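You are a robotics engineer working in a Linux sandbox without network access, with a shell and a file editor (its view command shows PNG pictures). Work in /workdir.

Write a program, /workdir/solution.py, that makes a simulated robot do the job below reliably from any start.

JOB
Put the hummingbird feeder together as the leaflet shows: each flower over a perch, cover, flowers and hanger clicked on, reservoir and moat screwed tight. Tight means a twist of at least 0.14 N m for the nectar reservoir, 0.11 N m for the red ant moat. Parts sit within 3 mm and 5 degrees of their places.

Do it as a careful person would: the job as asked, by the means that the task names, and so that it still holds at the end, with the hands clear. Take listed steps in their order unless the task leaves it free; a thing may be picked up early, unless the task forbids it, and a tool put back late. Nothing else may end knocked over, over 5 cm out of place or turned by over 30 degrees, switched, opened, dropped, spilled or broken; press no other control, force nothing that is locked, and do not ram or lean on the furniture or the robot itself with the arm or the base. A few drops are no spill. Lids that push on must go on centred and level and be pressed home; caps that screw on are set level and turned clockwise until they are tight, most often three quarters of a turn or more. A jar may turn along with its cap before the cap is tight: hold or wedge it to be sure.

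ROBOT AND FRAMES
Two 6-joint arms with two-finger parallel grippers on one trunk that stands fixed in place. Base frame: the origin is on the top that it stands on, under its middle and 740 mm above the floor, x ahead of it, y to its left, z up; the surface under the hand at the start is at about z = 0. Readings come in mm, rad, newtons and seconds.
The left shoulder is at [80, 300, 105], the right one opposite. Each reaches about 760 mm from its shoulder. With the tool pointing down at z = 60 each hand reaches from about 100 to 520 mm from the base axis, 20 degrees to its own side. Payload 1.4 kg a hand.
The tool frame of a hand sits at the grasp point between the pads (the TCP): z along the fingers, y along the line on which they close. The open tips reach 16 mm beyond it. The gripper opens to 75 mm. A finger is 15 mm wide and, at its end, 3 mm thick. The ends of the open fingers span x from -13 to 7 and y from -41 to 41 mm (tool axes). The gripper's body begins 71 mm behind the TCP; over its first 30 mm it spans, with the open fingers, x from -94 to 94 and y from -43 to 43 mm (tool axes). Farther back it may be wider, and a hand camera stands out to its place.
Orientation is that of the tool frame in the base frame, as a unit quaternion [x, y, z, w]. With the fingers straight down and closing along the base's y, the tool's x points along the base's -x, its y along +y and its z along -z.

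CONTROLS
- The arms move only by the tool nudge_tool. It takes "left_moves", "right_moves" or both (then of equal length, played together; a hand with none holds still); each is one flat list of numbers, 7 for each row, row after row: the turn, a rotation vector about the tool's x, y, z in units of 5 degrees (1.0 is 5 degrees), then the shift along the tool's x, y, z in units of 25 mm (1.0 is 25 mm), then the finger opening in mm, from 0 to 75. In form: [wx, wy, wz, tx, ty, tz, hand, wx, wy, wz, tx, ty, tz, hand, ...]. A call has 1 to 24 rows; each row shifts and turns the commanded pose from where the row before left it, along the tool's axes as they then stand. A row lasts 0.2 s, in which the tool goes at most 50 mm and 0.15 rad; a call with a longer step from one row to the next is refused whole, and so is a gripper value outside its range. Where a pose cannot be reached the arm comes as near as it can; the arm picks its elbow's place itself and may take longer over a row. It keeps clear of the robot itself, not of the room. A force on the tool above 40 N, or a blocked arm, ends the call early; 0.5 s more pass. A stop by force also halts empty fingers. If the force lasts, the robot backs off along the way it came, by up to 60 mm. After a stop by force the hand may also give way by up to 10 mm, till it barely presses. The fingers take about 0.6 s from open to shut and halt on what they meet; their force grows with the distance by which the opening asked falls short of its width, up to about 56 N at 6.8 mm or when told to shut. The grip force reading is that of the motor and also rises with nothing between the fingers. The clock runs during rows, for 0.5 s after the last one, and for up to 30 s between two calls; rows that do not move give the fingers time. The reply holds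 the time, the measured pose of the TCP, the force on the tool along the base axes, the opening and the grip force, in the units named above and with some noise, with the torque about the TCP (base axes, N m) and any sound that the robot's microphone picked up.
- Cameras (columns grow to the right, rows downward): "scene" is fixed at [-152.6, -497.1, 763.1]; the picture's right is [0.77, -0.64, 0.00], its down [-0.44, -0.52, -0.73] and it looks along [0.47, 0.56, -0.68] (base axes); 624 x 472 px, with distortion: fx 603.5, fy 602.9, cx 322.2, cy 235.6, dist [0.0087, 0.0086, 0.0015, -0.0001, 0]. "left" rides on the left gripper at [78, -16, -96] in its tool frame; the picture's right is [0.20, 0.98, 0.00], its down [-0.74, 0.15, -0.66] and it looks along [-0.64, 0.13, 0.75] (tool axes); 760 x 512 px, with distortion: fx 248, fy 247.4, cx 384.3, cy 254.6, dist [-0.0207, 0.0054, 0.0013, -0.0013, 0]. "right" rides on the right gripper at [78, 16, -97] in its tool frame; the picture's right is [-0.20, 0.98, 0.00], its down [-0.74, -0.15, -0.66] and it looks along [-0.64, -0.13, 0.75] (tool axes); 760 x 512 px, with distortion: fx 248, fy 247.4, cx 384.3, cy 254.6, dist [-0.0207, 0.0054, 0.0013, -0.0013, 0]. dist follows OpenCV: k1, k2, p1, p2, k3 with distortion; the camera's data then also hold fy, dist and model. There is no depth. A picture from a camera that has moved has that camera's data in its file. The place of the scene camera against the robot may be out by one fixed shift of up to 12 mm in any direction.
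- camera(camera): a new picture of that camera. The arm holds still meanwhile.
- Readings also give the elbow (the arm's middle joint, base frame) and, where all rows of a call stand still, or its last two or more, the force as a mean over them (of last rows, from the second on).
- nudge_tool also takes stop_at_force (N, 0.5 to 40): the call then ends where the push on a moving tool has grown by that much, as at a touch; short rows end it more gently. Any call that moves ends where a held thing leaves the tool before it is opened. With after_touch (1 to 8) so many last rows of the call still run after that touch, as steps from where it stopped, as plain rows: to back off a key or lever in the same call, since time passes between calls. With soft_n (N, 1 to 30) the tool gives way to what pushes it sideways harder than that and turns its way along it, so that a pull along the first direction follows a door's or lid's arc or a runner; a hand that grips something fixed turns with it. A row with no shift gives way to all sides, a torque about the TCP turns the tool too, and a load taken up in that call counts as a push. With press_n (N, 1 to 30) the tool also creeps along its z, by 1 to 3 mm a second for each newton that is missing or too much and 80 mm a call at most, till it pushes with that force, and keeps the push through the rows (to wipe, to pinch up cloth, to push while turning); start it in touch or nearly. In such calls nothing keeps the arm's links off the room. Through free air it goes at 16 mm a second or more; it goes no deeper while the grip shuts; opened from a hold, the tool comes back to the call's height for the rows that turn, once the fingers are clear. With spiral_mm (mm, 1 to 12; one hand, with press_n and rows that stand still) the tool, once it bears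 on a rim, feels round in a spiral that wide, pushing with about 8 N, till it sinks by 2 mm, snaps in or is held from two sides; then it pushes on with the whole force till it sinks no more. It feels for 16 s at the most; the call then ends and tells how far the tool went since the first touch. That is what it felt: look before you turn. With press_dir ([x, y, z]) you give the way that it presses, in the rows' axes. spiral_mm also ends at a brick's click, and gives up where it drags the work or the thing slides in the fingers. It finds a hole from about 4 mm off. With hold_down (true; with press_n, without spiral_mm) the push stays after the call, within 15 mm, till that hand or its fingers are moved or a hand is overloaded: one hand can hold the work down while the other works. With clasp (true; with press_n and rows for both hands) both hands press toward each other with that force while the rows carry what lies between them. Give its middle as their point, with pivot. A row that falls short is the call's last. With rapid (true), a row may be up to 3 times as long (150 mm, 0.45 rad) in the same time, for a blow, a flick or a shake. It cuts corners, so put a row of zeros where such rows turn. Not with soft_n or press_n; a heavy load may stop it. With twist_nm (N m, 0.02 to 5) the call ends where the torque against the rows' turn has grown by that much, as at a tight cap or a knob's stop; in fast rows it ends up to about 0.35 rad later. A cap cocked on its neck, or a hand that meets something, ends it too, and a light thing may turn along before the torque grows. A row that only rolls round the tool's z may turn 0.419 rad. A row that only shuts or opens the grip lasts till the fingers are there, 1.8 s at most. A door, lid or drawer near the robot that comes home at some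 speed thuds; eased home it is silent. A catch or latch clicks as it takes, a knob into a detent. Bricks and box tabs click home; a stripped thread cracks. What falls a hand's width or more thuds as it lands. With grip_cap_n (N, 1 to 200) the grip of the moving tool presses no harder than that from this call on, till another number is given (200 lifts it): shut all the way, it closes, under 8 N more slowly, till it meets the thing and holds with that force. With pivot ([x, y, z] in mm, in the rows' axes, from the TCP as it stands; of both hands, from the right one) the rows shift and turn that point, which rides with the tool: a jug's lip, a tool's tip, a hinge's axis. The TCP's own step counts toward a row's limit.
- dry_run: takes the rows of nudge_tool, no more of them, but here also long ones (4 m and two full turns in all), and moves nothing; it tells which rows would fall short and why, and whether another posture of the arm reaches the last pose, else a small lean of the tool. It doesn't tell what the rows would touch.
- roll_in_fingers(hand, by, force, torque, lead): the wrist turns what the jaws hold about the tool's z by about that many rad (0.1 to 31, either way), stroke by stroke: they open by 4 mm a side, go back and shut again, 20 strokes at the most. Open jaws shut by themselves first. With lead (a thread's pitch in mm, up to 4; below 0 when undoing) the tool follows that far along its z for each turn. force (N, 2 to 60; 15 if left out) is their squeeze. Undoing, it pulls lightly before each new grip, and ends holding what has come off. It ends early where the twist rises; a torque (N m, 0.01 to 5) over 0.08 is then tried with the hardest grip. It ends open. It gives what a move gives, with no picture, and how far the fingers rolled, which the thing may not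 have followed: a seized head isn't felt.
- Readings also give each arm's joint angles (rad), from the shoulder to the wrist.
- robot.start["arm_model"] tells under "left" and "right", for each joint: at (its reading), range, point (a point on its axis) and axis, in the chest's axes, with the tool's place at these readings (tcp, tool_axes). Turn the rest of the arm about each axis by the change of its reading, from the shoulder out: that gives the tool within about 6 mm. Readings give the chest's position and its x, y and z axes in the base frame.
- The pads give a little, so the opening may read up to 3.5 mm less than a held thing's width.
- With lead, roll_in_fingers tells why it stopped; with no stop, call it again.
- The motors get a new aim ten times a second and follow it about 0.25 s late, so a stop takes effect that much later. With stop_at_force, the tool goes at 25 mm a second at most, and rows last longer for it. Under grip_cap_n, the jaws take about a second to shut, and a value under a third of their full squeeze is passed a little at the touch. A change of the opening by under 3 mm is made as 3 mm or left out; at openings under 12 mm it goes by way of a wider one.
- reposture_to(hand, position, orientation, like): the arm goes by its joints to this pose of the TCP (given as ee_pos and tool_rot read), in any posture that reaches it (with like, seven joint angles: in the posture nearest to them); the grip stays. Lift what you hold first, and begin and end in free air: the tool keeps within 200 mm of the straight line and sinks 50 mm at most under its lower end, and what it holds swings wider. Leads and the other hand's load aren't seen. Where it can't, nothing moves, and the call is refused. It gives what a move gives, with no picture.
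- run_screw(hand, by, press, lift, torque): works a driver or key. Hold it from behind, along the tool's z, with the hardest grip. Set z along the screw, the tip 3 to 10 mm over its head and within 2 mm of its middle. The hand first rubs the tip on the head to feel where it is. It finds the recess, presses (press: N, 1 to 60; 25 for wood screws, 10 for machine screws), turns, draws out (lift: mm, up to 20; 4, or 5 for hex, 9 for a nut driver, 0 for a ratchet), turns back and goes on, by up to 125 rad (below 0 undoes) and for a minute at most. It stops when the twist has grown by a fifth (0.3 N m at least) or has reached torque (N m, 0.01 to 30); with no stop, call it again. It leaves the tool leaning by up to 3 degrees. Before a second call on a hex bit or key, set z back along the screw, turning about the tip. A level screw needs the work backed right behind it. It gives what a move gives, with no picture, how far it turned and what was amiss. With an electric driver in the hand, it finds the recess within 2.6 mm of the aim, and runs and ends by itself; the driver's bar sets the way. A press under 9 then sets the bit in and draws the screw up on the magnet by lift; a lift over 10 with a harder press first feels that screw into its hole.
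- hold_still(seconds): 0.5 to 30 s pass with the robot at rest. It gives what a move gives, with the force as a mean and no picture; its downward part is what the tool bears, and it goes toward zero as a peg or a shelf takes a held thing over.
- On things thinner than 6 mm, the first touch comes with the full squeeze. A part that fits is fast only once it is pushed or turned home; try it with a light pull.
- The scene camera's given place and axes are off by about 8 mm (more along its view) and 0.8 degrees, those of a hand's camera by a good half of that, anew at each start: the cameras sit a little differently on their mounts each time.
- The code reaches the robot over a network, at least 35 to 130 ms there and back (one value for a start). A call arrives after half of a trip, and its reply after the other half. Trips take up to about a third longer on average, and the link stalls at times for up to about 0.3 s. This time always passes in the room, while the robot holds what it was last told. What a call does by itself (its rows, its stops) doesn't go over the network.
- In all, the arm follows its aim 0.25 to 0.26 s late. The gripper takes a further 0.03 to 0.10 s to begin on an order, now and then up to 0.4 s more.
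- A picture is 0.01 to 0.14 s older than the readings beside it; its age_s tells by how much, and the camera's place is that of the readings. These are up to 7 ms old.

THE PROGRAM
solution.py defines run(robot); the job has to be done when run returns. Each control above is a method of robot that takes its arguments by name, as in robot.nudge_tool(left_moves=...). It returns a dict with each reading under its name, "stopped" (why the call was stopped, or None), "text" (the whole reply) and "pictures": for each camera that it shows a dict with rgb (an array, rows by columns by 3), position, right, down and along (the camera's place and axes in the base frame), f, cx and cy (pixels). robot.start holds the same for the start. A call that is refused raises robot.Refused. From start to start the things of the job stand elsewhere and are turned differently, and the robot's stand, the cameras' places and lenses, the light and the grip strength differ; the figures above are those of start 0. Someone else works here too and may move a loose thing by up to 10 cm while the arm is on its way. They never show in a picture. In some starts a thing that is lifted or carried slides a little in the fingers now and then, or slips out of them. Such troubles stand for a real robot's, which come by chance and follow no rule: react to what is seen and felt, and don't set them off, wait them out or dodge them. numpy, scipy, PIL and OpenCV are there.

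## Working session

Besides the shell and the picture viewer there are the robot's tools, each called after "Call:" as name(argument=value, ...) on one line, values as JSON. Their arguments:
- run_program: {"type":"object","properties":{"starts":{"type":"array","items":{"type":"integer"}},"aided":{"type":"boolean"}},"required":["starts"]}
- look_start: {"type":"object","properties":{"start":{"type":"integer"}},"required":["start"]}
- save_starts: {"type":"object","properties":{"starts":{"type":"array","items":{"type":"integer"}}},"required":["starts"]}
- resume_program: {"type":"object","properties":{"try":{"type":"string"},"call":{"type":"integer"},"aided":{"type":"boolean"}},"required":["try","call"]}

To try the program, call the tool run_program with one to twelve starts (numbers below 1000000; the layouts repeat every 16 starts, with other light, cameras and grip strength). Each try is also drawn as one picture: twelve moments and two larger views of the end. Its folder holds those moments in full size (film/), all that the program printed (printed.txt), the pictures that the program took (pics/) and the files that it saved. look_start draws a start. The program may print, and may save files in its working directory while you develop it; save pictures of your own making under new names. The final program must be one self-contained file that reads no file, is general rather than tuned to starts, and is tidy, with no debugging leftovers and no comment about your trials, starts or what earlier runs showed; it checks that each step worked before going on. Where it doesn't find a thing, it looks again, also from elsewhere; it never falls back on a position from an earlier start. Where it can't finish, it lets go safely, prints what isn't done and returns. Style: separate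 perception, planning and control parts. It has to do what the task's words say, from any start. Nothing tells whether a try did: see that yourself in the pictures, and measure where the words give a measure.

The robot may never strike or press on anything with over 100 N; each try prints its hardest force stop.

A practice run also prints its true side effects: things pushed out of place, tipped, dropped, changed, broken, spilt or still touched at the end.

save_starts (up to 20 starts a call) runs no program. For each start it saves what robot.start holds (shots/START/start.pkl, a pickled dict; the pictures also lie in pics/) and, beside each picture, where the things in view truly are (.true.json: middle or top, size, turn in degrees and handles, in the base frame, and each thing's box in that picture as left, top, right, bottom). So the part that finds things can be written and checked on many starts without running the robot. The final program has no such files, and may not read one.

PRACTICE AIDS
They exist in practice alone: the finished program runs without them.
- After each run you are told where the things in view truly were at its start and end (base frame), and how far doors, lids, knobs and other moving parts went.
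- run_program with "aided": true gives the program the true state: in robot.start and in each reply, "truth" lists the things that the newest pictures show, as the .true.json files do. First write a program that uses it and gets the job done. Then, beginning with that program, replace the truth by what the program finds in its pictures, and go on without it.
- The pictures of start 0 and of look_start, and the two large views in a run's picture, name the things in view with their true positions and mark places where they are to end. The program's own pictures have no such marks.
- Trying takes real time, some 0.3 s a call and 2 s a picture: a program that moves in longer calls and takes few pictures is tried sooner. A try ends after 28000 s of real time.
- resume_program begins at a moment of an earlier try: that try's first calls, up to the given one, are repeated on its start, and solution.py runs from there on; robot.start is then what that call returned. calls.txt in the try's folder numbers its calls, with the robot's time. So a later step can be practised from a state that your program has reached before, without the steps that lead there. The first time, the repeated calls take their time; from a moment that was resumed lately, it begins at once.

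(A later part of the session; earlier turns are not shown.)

Call:
run_program(starts=[200,201,202,203,204,205,206,207,208,209], aided=false)

```text
start 200: the program ran to its end; ended at 1615 s after 679 calls; force stops 0; side effects: none; picture: runs/085_start200/film.png
truly, at the start (base frame, mm): feeder basin middle [261.0, 261.0, 13.0], turned -114.0 degrees; white baffle ring middle [382.0, 425.0, 9.0], turned 151.0 degrees; green perch middle [536.0, 602.0, 10.0], turned 76.0 degrees; green perch middle [422.0, 607.0, 10.0], turned 164.0 degrees; green perch middle [273.0, -1.0, 10.0], turned -37.0 degrees; green perch middle [403.0, 291.0, 10.0], turned 40.0 degrees; feeder cover middle [124.0, 636.0, 15.0], turned 14.0 degrees; yellow flower port middle [375.0, -170.0, 11.0], turned 170.0 degrees; yellow flower port middle [236.0, 130.0, 11.0], turned -98.0 degrees; yellow flower port middle [183.0, -93.0, 11.0], turned -161.0 degrees; yellow flower port middle [529.0, 4.0, 11.0], turned 170.0 degrees; nectar reservoir middle [389.0, 70.0, 29.0], turned 168.0 degrees; red ant moat middle [608.0, 7.0, 20.0], turned -57.0 degrees; hanger middle [486.0, 296.0, 8.0], turned 125.0 degrees; drying block middle [478.0, 126.0, 13.0], turned -80.0 degrees; leaflet middle [664.0, 270.0, 133.0], turned -90.0 degrees
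truly, at the end (base frame, mm): feeder basin middle [295.0, -17.0, 13.0], turned -83.0 degrees; white baffle ring middle [295.0, -18.0, 13.0], turned -139.0 degrees; green perch middle [235.0, -94.0, 14.0], turned -126.0 degrees; green perch middle [218.0, 43.0, 14.0], turned 144.0 degrees; green perch middle [371.0, -78.0, 14.0], turned -38.0 degrees; green perch middle [355.0, 60.0, 14.0], turned 52.0 degrees; feeder cover middle [295.0, -17.0, 34.0], turned -83.0 degrees; yellow flower port middle [333.0, -48.0, 42.0], turned -84.0 degrees; yellow flower port middle [325.0, 21.0, 42.0], turned 73.0 degrees; yellow flower port middle [264.0, -56.0, 41.0], turned -130.0 degrees; yellow flower port middle [256.0, 13.0, 42.0], turned 154.0 degrees; nectar reservoir middle [295.0, -17.0, 113.0], turned 86.0 degrees; red ant moat middle [608.0, 7.0, 20.0], turned -57.0 degrees; hanger middle [486.0, 296.0, 8.0], turned 125.0 degrees; drying block middle [478.0, 126.0, 13.0], turned -80.0 degrees; leaflet middle [664.0, 270.0, 133.0], turned -90.0 degrees
Trying again: the cover didn't show plainly.
Trying again: the perch didn't show plainly.
Trying again: the perch or the feeder has shifted.
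Trying again: the reservoir didn't show plainly.
Trying again: the reservoir is no longer on the feeder.
Trying again: no reservoir in sight.
Trying again: no reservoir in sight.
Trying again: no reservoir in sight.
Trying again: no reservoir in sight.
Trying again: no reservoir in sight.
Trying again: no reservoir in sight.
Trying again: the left arm fell short.
Trying again: no reservoir in sight.
Trying again: no reservoir in sight.
Trying again: no reservoir in sight.
Trying again: no reservoir in sight.
Trying again: no reservoir in sight.
Trying again: no reservoir in sight.
Trying again: no reservoir in sight.
Giving up: no reservoir in sight. Not done: reservoir, moat, hanger.

start 201: the program ran to its end; ended at 1742 s after 742 calls; force stops 0; side effects: none; picture: runs/085_start201/film.png
truly, at the start (base frame, mm): feeder basin middle [350.0, 70.0, 13.0], turned -90.0 degrees; white baffle ring middle [348.0, 521.0, 9.0], turned 178.0 degrees; green perch middle [177.0, 113.0, 10.0], turned -166.0 degrees; green perch middle [496.0, 301.0, 10.0], turned -30.0 degrees; green perch middle [107.0, -53.0, 10.0], turned 43.0 degrees; green perch middle [379.0, -227.0, 10.0], turned -69.0 degrees; feeder cover middle [236.0, 318.0, 15.0], turned 58.0 degrees; yellow flower port middle [453.0, 176.0, 11.0], turned 81.0 degrees; yellow flower port middle [514.0, 107.0, 11.0], turned -37.0 degrees; yellow flower port middle [203.0, -1.0, 11.0], turned -108.0 degrees; nectar reservoir middle [321.0, -82.0, 29.0], turned 82.0 degrees; red ant moat middle [541.0, -280.0, 20.0], turned 37.0 degrees; hanger middle [620.0, 431.0, 8.0], turned 54.0 degrees; drying block middle [439.0, -98.0, 13.0], turned -87.0 degrees; leaflet middle [664.0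, 70.0, 133.0], turned -90.0 degrees
truly, at the end (base frame, mm): feeder basin middle [281.0, 74.0, 13.0], turned 161.0 degrees; white baffle ring middle [282.0, 74.0, 13.0], turned -156.0 degrees; green perch middle [369.0, 116.0, 14.0], turned 26.0 degrees; green perch middle [323.0, -14.0, 14.0], turned -64.0 degrees; green perch middle [193.0, 31.0, 14.0], turned -154.0 degrees; green perch middle [239.0, 162.0, 14.0], turned 116.0 degrees; feeder cover middle [281.0, 74.0, 34.0], turned 160.0 degrees; yellow flower port middle [260.0, 118.0, 41.0], turned 71.0 degrees; yellow flower port middle [237.0, 53.0, 41.0], turned -42.0 degrees; yellow flower port middle [302.0, 29.0, 41.0], turned -116.0 degrees; yellow flower port middle [325.0, 95.0, 41.0], turned -86.0 degrees; nectar reservoir middle [281.0, 74.0, 107.0], turned 79.0 degrees; red ant moat middle [281.0, 74.0, 189.0], turned 59.0 degrees; hanger middle [281.0, 74.0, 229.0], turned -153.0 degrees; drying block middle [439.0, -98.0, 13.0], turned -87.0 degrees
The feeder is put together.

start 202: the program ran to its end; ended at 1536 s after 657 calls; force stops 0; side effects: none; picture: runs/085_start202/film.png
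truly, at the start (base frame, mm): feeder basin middle [240.0, 62.0, 13.0], turned 75.0 degrees; white baffle ring middle [218.0, 221.0, 9.0], turned -111.0 degrees; green perch middle [231.0, 385.0, 10.0], turned 123.0 degrees; green perch middle [35.0, 125.0, 10.0], turned -9.0 degrees; green perch middle [99.0, 50.0, 10.0], turned 2.0 degrees; green perch middle [508.0, -284.0, 10.0], turned -134.0 degrees; feeder cover middle [414.0, 318.0, 15.0], turned -1.0 degrees; yellow flower port middle [406.0, -5.0, 11.0], turned -14.0 degrees; yellow flower port middle [325.0, -392.0, 11.0], turned 78.0 degrees; yellow flower port middle [227.0, -83.0, 11.0], turned -159.0 degrees; yellow flower port middle [189.0, -332.0, 11.0], turned -126.0 degrees; nectar reservoir middle [460.0, 110.0, 29.0], turned 167.0 degrees; red ant moat middle [297.0, -271.0, 20.0], turned -36.0 degrees; hanger middle [284.0, -166.0, 8.0], turned 142.0 degrees; drying block middle [410.0, -150.0, 13.0], turned -90.0 degrees; leaflet middle [614.0, 20.0, 133.0], turned -90.0 degrees
truly, at the end (base frame, mm): feeder basin middle [292.0, 38.0, 13.0], turned 5.0 degrees; green perch middle [368.0, -24.0, 14.0], turned -40.0 degrees; green perch middle [217.0, 100.0, 14.0], turned 140.0 degrees; green perch middle [354.0, 113.0, 14.0], turned 50.0 degrees; feeder cover middle [292.0, 38.0, 34.0], turned -175.0 degrees; yellow flower port middle [255.0, 69.0, 41.0], turned -128.0 degrees; yellow flower port middle [324.0, 75.0, 41.0], turned 117.0 degrees; yellow flower port middle [261.0, 0.0, 41.0], turned 84.0 degrees; yellow flower port middle [330.0, 6.0, 41.0], turned 65.0 degrees; nectar reservoir middle [292.0, 38.0, 107.0], turned 84.0 degrees; red ant moat middle [292.0, 38.0, 189.0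], turned 47.0 degrees; hanger middle [292.0, 38.0, 229.0], turned -167.0 degrees; drying block middle [410.0, -150.0, 13.0], turned -90.0 degrees
Trying again: the perch slipped out of the fingers.
The feeder is put together.

start 203: the program ran to its end; ended at 1829 s after 734 calls; force stops 0; side effects: none; picture: runs/085_start203/film.png
truly, at the start (base frame, mm): feeder basin middle [369.0, 10.0, 13.0], turned -28.0 degrees; white baffle ring middle [136.0, -48.0, 9.0], turned -1.0 degrees; green perch middle [292.0, -274.0, 10.0], turned -11.0 degrees; green perch middle [195.0, 101.0, 10.0], turned 140.0 degrees; green perch middle [651.0, -447.0, 10.0], turned -18.0 degrees; green perch middle [397.0, -372.0, 10.0], turned -35.0 degrees; feeder cover middle [310.0, 235.0, 15.0], turned -127.0 degrees; yellow flower port middle [238.0, -95.0, 11.0], turned 41.0 degrees; yellow flower port middle [400.0, -250.0, 11.0], turned -39.0 degrees; yellow flower port middle [760.0, -203.0, 11.0], turned -137.0 degrees; yellow flower port middle [558.0, -518.0, 11.0], turned -69.0 degrees; nectar reservoir middle [541.0, -329.0, 29.0], turned -169.0 degrees; red ant moat middle [731.0, -283.0, 20.0], turned 36.0 degrees; hanger middle [416.0, -154.0, 8.0], turned -40.0 degrees; drying block middle [608.0, -170.0, 13.0], turned -45.0 degrees; leaflet middle [631.0, 87.0, 133.0], turned -46.0 degrees
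truly, at the end (base frame, mm): feeder basin middle [318.0, 60.0, 13.0], turned 150.0 degrees; white baffle ring middle [318.0, 60.0, 13.0], turned -43.0 degrees; green perch middle [224.0, 34.0, 14.0], turned -165.0 degrees; green perch middle [413.0, 86.0, 14.0], turned 15.0 degrees; green perch middle [292.0, 154.0, 14.0], turned 105.0 degrees; green perch middle [345.0, -34.0, 14.0], turned -75.0 degrees; feeder cover middle [318.0, 60.0, 34.0], turned -30.0 degrees; yellow flower port middle [366.0, 73.0, 41.0], turned 90.0 degrees; yellow flower port middle [271.0, 47.0, 41.0], turned -63.0 degrees; yellow flower port middle [331.0, 13.0, 41.0], turned 46.0 degrees; yellow flower port middle [305.0, 107.0, 41.0], turned -79.0 degrees; nectar reservoir middle [318.0, 60.0, 107.0], turned 159.0 degrees; red ant moat middle [318.0, 60.0, 189.0], turned 48.0 degrees; hanger middle [318.0, 60.0, 229.0], turned 86.0 degrees; drying block middle [608.0, -170.0, 13.0], turned -45.0 degrees; leaflet middle [631.0, 87.0, 133.0], turned -46.0 degrees
Trying again: the perch lies otherwise than was thought.
The feeder is put together.

start 204: the program ran to its end; ended at 1667 s after 717 calls; force stops 0; side effects: none; picture: runs/085_start204/film.png
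truly, at the start (base frame, mm): feeder basin middle [425.0, -122.0, 13.0], turned -86.0 degrees; white baffle ring middle [173.0, 80.0, 9.0], turned -18.0 degrees; green perch middle [182.0, -45.0, 10.0], turned 74.0 degrees; green perch middle [225.0, 292.0, 10.0], turned -60.0 degrees; green perch middle [342.0, -545.0, 10.0], turned 38.0 degrees; feeder cover middle [403.0, 150.0, 15.0], turned -58.0 degrees; yellow flower port middle [299.0, -223.0, 11.0], turned -8.0 degrees; yellow flower port middle [272.0, -332.0, 11.0], turned -93.0 degrees; yellow flower port middle [241.0, -255.0, 11.0], turned -164.0 degrees; yellow flower port middle [208.0, -360.0, 11.0], turned -136.0 degrees; nectar reservoir middle [415.0, -357.0, 29.0], turned -115.0 degrees; red ant moat middle [601.0, -412.0, 20.0], turned 47.0 degrees; hanger middle [244.0, -150.0, 8.0], turned 7.0 degrees; drying block middle [394.0, -274.0, 13.0], turned -116.0 degrees; leaflet middle [664.0, -130.0, 133.0], turned -90.0 degrees
truly, at the end (base frame, mm): feeder basin middle [296.0, -21.0, 13.0], turned 175.0 degrees; green perch middle [221.0, -84.0, 14.0], turned -140.0 degrees; green perch middle [359.0, -95.0, 14.0], turned -50.0 degrees; green perch middle [232.0, 54.0, 14.0], turned 130.0 degrees; green perch middle [370.0, 43.0, 14.0], turned 40.0 degrees; feeder cover middle [296.0, -21.0, 34.0], turned -94.0 degrees; yellow flower port middle [258.0, -53.0, 41.0], turned 33.0 degrees; yellow flower port middle [333.0, 11.0, 41.0], turned -45.0 degrees; yellow flower port middle [327.0, -58.0, 41.0], turned 56.0 degrees; nectar reservoir middle [296.0, -21.0, 107.0], turned 108.0 degrees; red ant moat middle [296.0, -21.0, 189.0], turned 22.0 degrees; hanger middle [296.0, -21.0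, 229.0], turned 92.0 degrees; drying block middle [394.0, -274.0, 13.0], turned -116.0 degrees; leaflet middle [664.0, -130.0, 133.0], turned -90.0 degrees
The feeder is put together.

start 205: the program ran to its end; ended at 1489 s after 681 calls; force stops 0; side effects: none; picture: runs/085_start205/film.png
truly, at the start (base frame, mm): feeder basin middle [351.0, 46.0, 13.0], turned -96.0 degrees; white baffle ring middle [187.0, 245.0, 9.0], turned 24.0 degrees; green perch middle [476.0, 120.0, 10.0], turned -170.0 degrees; green perch middle [220.0, 429.0, 10.0], turned 88.0 degrees; green perch middle [508.0, -215.0, 10.0], turned -65.0 degrees; green perch middle [405.0, -208.0, 10.0], turned 65.0 degrees; feeder cover middle [440.0, 310.0, 15.0], turned -70.0 degrees; yellow flower port middle [342.0, -85.0, 11.0], turned 112.0 degrees; yellow flower port middle [316.0, -289.0, 11.0], turned 104.0 degrees; yellow flower port middle [147.0, 34.0, 11.0], turned -170.0 degrees; yellow flower port middle [449.0, -324.0, 11.0], turned 2.0 degrees; nectar reservoir middle [192.0, -160.0, 29.0], turned -46.0 degrees; red ant moat middle [649.0, -223.0, 20.0], turned 108.0 degrees; hanger middle [284.0, 181.0, 8.0], turned -145.0 degrees; drying block middle [460.0, -100.0, 13.0], turned -90.0 degrees; leaflet middle [646.0, 58.0, 133.0], turned -91.0 degrees
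truly, at the end (base frame, mm): feeder basin middle [311.0, 41.0, 13.0], turned 173.0 degrees; green perch middle [371.0, -36.0, 14.0], turned -52.0 degrees; green perch middle [250.0, 118.0, 14.0], turned 128.0 degrees; green perch middle [388.0, 101.0, 14.0], turned 38.0 degrees; feeder cover middle [311.0, 41.0, 34.0], turned 173.0 degrees; yellow flower port middle [280.0, 79.0, 41.0], turned -11.0 degrees; yellow flower port middle [341.0, 2.0, 41.0], turned -172.0 degrees; yellow flower port middle [349.0, 71.0, 41.0], turned 33.0 degrees; nectar reservoir middle [311.0, 41.0, 107.0], turned 93.0 degrees; red ant moat middle [311.0, 41.0, 189.0], turned 79.0 degrees; hanger middle [311.0, 40.0, 229.0], turned 98.0 degrees; drying block middle [460.0, -100.0, 13.0], turned -90.0 degrees
The feeder is put together.

start 206: the program ran to its end; ended at 1851 s after 802 calls; force stops 0; side effects: none; picture: runs/085_start206/film.png
truly, at the start (base frame, mm): feeder basin middle [376.0, -42.0, 13.0], turned -1.0 degrees; white baffle ring middle [260.0, -197.0, 9.0], turned 39.0 degrees; green perch middle [494.0, -397.0, 10.0], turned 95.0 degrees; green perch middle [314.0, -360.0, 10.0], turned 16.0 degrees; feeder cover middle [189.0, 161.0, 15.0], turned 88.0 degrees; yellow flower port middle [613.0, -383.0, 11.0], turned 22.0 degrees; yellow flower port middle [702.0, -351.0, 11.0], turned 72.0 degrees; yellow flower port middle [350.0, -235.0, 11.0], turned -177.0 degrees; yellow flower port middle [667.0, -245.0, 11.0], turned -138.0 degrees; nectar reservoir middle [368.0, -428.0, 29.0], turned 63.0 degrees; red ant moat middle [729.0, -177.0, 20.0], turned 24.0 degrees; hanger middle [198.0, -109.0, 8.0], turned -123.0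 degrees; drying block middle [537.0, -170.0, 13.0], turned -45.0 degrees; leaflet middle [561.0, 95.0, 133.0], turned -45.0 degrees
truly, at the end (base frame, mm): feeder basin middle [265.0, -7.0, 13.0], turned 49.0 degrees; green perch middle [258.0, 90.0, 14.0], turned 94.0 degrees; green perch middle [271.0, -105.0, 14.0], turned -86.0 degrees; green perch middle [167.0, -14.0, 14.0], turned -176.0 degrees; green perch middle [362.0, 0.0, 14.0], turned 4.0 degrees; feeder cover middle [265.0, -7.0, 34.0], turned 138.0 degrees; yellow flower port middle [313.0, -5.0, 41.0], turned -43.0 degrees; yellow flower port middle [267.0, -56.0, 41.0], turned 180.0 degrees; yellow flower port middle [216.0, -10.0, 41.0], turned 113.0 degrees; yellow flower port middle [262.0, 42.0, 41.0], turned -163.0 degrees; nectar reservoir middle [265.0, -7.0, 107.0], turned 31.0 degrees; red ant moat middle [265.0, -7.0, 189.0], turned -96.0 degrees; hanger middle [265.0, -7.0, 229.0], turned -159.0 degrees; drying block middle [537.0, -170.0, 13.0], turned -45.0 degrees; leaflet middle [561.0, 95.0, 133.0], turned -45.0 degrees
Trying again: the baffle lies otherwise than was thought.
The feeder is put together.

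start 207: the program ran to its end; ended at 1800 s after 723 calls; force stops 0; side effects: none; picture: runs/085_start207/film.png
truly, at the start (base frame, mm): feeder basin middle [267.0, 96.0, 13.0], turned -41.0 degrees; white baffle ring middle [407.0, 454.0, 9.0], turned 14.0 degrees; green perch middle [142.0, 341.0, 10.0], turned -167.0 degrees; green perch middle [212.0, 365.0, 10.0], turned -64.0 degrees; green perch middle [209.0, -238.0, 10.0], turned 158.0 degrees; green perch middle [476.0, -274.0, 10.0], turned -180.0 degrees; feeder cover middle [455.0, 310.0, 15.0], turned -96.0 degrees; yellow flower port middle [471.0, -192.0, 11.0], turned -86.0 degrees; yellow flower port middle [448.0, 193.0, 11.0], turned -119.0 degrees; yellow flower port middle [203.0, -53.0, 11.0], turned -64.0 degrees; nectar reservoir middle [259.0, -147.0, 29.0], turned 78.0 degrees; red ant moat middle [345.0, -352.0, 20.0], turned 105.0 degrees; hanger middle [238.0, 256.0, 8.0], turned -84.0 degrees; drying block middle [460.0, -100.0, 13.0], turned -90.0 degrees; leaflet middle [668.0, 62.0, 133.0], turned -90.0 degrees
truly, at the end (base frame, mm): feeder basin middle [299.0, 78.0, 13.0], turned -100.0 degrees; white baffle ring middle [298.0, 78.0, 13.0], turned 27.0 degrees; green perch middle [378.0, 135.0, 14.0], turned 35.0 degrees; green perch middle [242.0, 158.0, 14.0], turned 125.0 degrees; green perch middle [356.0, -1.0, 14.0], turned -55.0 degrees; feeder cover middle [299.0, 78.0, 34.0], turned 80.0 degrees; yellow flower port middle [258.0, 50.0, 41.0], turned -164.0 degrees; yellow flower port middle [327.0, 38.0, 42.0], turned -125.0 degrees; yellow flower port middle [339.0, 107.0, 42.0], turned -52.0 degrees; yellow flower port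 middle [270.0, 118.0, 42.0], turned -160.0 degrees; nectar reservoir middle [299.0, 78.0, 107.0], turned 29.0 degrees; red ant moat middle [299.0, 78.0, 189.0], turned 105.0 degrees; hanger middle [299.0, 78.0, 229.0], turned 101.0 degrees; drying block middle [460.0, -100.0, 13.0], turned -90.0 degrees
Trying again: the flower lies otherwise than was thought.
Trying again: the moat slipped out of the fingers.
The feeder is put together.

start 208: the program ran to its end; ended at 1567 s after 683 calls; force stops 0; side effects: none; picture: runs/085_start208/film.png
truly, at the start (base frame, mm): feeder basin middle [250.0, 21.0, 13.0], turned -64.0 degrees; white baffle ring middle [422.0, 457.0, 9.0], turned -120.0 degrees; green perch middle [169.0, 316.0, 10.0], turned 160.0 degrees; green perch middle [328.0, 389.0, 10.0], turned 97.0 degrees; green perch middle [349.0, -336.0, 10.0], turned 141.0 degrees; green perch middle [431.0, 35.0, 10.0], turned -166.0 degrees; feeder cover middle [364.0, 266.0, 15.0], turned -87.0 degrees; yellow flower port middle [219.0, 187.0, 11.0], turned -86.0 degrees; yellow flower port middle [419.0, 105.0, 11.0], turned -137.0 degrees; yellow flower port middle [360.0, -244.0, 11.0], turned -26.0 degrees; nectar reservoir middle [155.0, -69.0, 29.0], turned -58.0 degrees; red ant moat middle [445.0, -286.0, 20.0], turned -120.0 degrees; hanger middle [447.0, -42.0, 8.0], turned 2.0 degrees; drying block middle [410.0, -150.0, 13.0], turned -90.0 degrees; leaflet middle [614.0, 20.0, 133.0], turned -90.0 degrees
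truly, at the end (base frame, mm): feeder basin middle [255.0, 17.0, 13.0], turned 82.0 degrees; white baffle ring middle [256.0, 17.0, 13.0], turned -86.0 degrees; green perch middle [196.0, 95.0, 14.0], turned 127.0 degrees; green perch middle [314.0, -61.0, 14.0], turned -53.0 degrees; green perch middle [333.0, 75.0, 14.0], turned 37.0 degrees; green perch middle [177.0, -42.0, 14.0], turned -143.0 degrees; feeder cover middle [255.0, 17.0, 34.0], turned -99.0 degrees; yellow flower port middle [284.0, -23.0, 42.0], turned -39.0 degrees; yellow flower port middle [294.0, 46.0, 41.0], turned 15.0 degrees; yellow flower port middle [226.0, 56.0, 41.0], turned -7.0 degrees; yellow flower port middle [216.0, -12.0, 41.0], turned 70.0 degrees; nectar reservoir middle [255.0, 17.0, 107.0], turned -164.0 degrees; red ant moat middle [255.0, 17.0, 189.0], turned -122.0 degrees; hanger middle [255.0, 17.0, 229.0], turned -146.0 degrees; drying block middle [410.0, -150.0, 13.0], turned -90.0 degrees
The feeder is put together.

start 209: the program ran to its end; ended at 1610 s after 710 calls; force stops 0; side effects: none; picture: runs/085_start209/film.png
truly, at the start (base frame, mm): feeder basin middle [371.0, 39.0, 13.0], turned 85.0 degrees; white baffle ring middle [202.0, 350.0, 9.0], turned 52.0 degrees; green perch middle [262.0, 474.0, 10.0], turned 130.0 degrees; green perch middle [197.0, 209.0, 10.0], turned -141.0 degrees; green perch middle [276.0, -252.0, 10.0], turned -179.0 degrees; green perch middle [293.0, -110.0, 10.0], turned 149.0 degrees; feeder cover middle [357.0, 274.0, 15.0], turned 6.0 degrees; yellow flower port middle [423.0, 160.0, 11.0], turned -155.0 degrees; yellow flower port middle [115.0, -177.0, 11.0], turned 41.0 degrees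; yellow flower port middle [471.0, -306.0, 11.0], turned 128.0 degrees; yellow flower port middle [231.0, 132.0, 11.0], turned 110.0 degrees; nectar reservoir middle [402.0, -343.0, 28.0], turned -103.0 degrees; red ant moat middle [481.0, -220.0, 20.0], turned -100.0 degrees; hanger middle [483.0, 250.0, 8.0], turned -97.0 degrees; drying block middle [460.0, -100.0, 13.0], turned -90.0 degrees; leaflet middle [664.0, 70.0, 133.0], turned -90.0 degrees
truly, at the end (base frame, mm): feeder basin middle [308.0, 31.0, 13.0], turned 7.0 degrees; white baffle ring middle [308.0, 30.0, 13.0], turned 37.0 degrees; green perch middle [231.0, 90.0, 14.0], turned 142.0 degrees; green perch middle [248.0, -47.0, 14.0], turned -128.0 degrees; green perch middle [385.0, -29.0, 14.0], turned -38.0 degrees; green perch middle [368.0, 108.0, 14.0], turned 52.0 degrees; feeder cover middle [308.0, 31.0, 34.0], turned 97.0 degrees; yellow flower port middle [347.0, 0.0, 41.0], turned 94.0 degrees; yellow flower port middle [278.0, -8.0, 41.0], turned 52.0 degrees; yellow flower port middle [338.0, 69.0, 41.0], turned -65.0 degrees; yellow flower port middle [269.0, 61.0, 41.0], turned -113.0 degrees; nectar reservoir middle [308.0, 31.0, 107.0], turned -167.0 degrees; red ant moat middle [308.0, 31.0, 189.0], turned -169.0 degrees; hanger middle [308.0, 31.0, 229.0], turned -1.0 degrees; drying block middle [460.0, -100.0, 13.0], turned -90.0 degrees
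The feeder is put together.
```

```bash
cd /workdir && cp solution.py dev/versions/085.py; ls runs/085_start200; ls runs/085_start200/pics | grep png | tr '\n' ' '; head -3 runs/085_start200/calls.txt
```

```text
calls.txt
film
film.png
pics
printed.txt
solution.py
000_left.png 000_right.png 000_scene.png 003_left.png 006_left.png 009_left.png 012_left.png 016_left.png 019_left.png 022_right.png 025_right.png 028_right.png 031_right.png 035_right.png 038_right.png 039_scene.png 042_left.png 044_left.png 047_left.png 049_left.png 052_left.png 060_left.png 063_left.png 071_left.png 077_right.png 083_right.png 085_right.png 093_right.png 097_left.png 103_left.png 105_left.png 113_left.png 115_left.png 122_left.png 124_left.png 126_left.png 141_left.png 143_left.png 147_left.png 151_left.png 154_left.png 157_right.png 159_left.png 160_right.png 167_left.png 178_left.png 183_left.png 188_left.png 191_left.png 193_right.png 195_left.png 196_right.png 213_left.png 217_right.png 222_right.png 224_right.png 232_right.png 235_right.png 239_right.png 241_right.png 247_right.png 252_right.png 254_right.png 256_right.png 273_right.png 275_left.png 280_left.png 289_left.png 292_left.png 300_left.png 302_left.png 307_left.png 309_left.png 311_left.png 328_left.png 332_left.png 339_left.png 341_left.png 343_left.png 345_left.png 347_left.png 355_left.png 359_right.png 363_right.png 365_right.png 368_right.png 384_right.png 389_left.png 395_left.png 398_left.png 400_left.png 411_left.png 415_right.png 420_right.png 423_right.png 425_right.png 441_right.png 443_right.png 447_right.png 449_right.png 451_right.png 466_right.png 469_left.png 481_left.png 483_left.png 485_left.png 497_left.png 499_left.png 504_left.png 507_left.png 510_right.png 512_left.png 513_right.png 524_left.png 526_left.png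 529_left.png 531_right.png 533_right.png 535_left.png 537_right.png 541_left.png 543_left.png 545_left.png 547_left.png 549_left.png 551_right.png 553_right.png 555_left.png 557_left.png 559_left.png 561_left.png 563_right.png 566_right.png 568_right.png 570_left.png 572_left.png 574_left.png 576_left.png 578_left.png 580_right.png 582_right.png 584_left.png 586_right.png 588_left.png 590_left.png 592_left.png 595_left.png 597_right.png 599_right.png 601_left.png 603_right.png 605_left.png 607_left.png 609_right.png 611_left.png 613_right.png 615_left.png 617_right.png 619_right.png 621_left.png 624_right.png 626_right.png 628_right.png 630_right.png 632_right.png 634_right.png 636_right.png 639_left.png 641_left.png 643_right.png 645_right.png 649_left.png 652_left.png 654_left.png 656_left.png 658_left.png 660_left.png 662_left.png 664_right.png 666_right.png 668_left.png 670_left.png 672_right.png 674_left.png 676_right.png 679_right.png 681_left.png 683_left.png 685_left.png 687_left.png 689_left.png 691_right.png 693_right.png 695_left.png 697_left.png 699_left.png 701_left.png 703_left.png 705_left.png 707_left.png 709_left.png 711_left.png 714_left.png 716_left.png 718_left.png 720_left.png 722_left.png 724_left.png 727_right.png 729_left.png 731_left.png 733_left.png 735_right.png 1 23.4 s nudge_tool
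2 23.4 s camera
3 31.2 s nudge_tool
```

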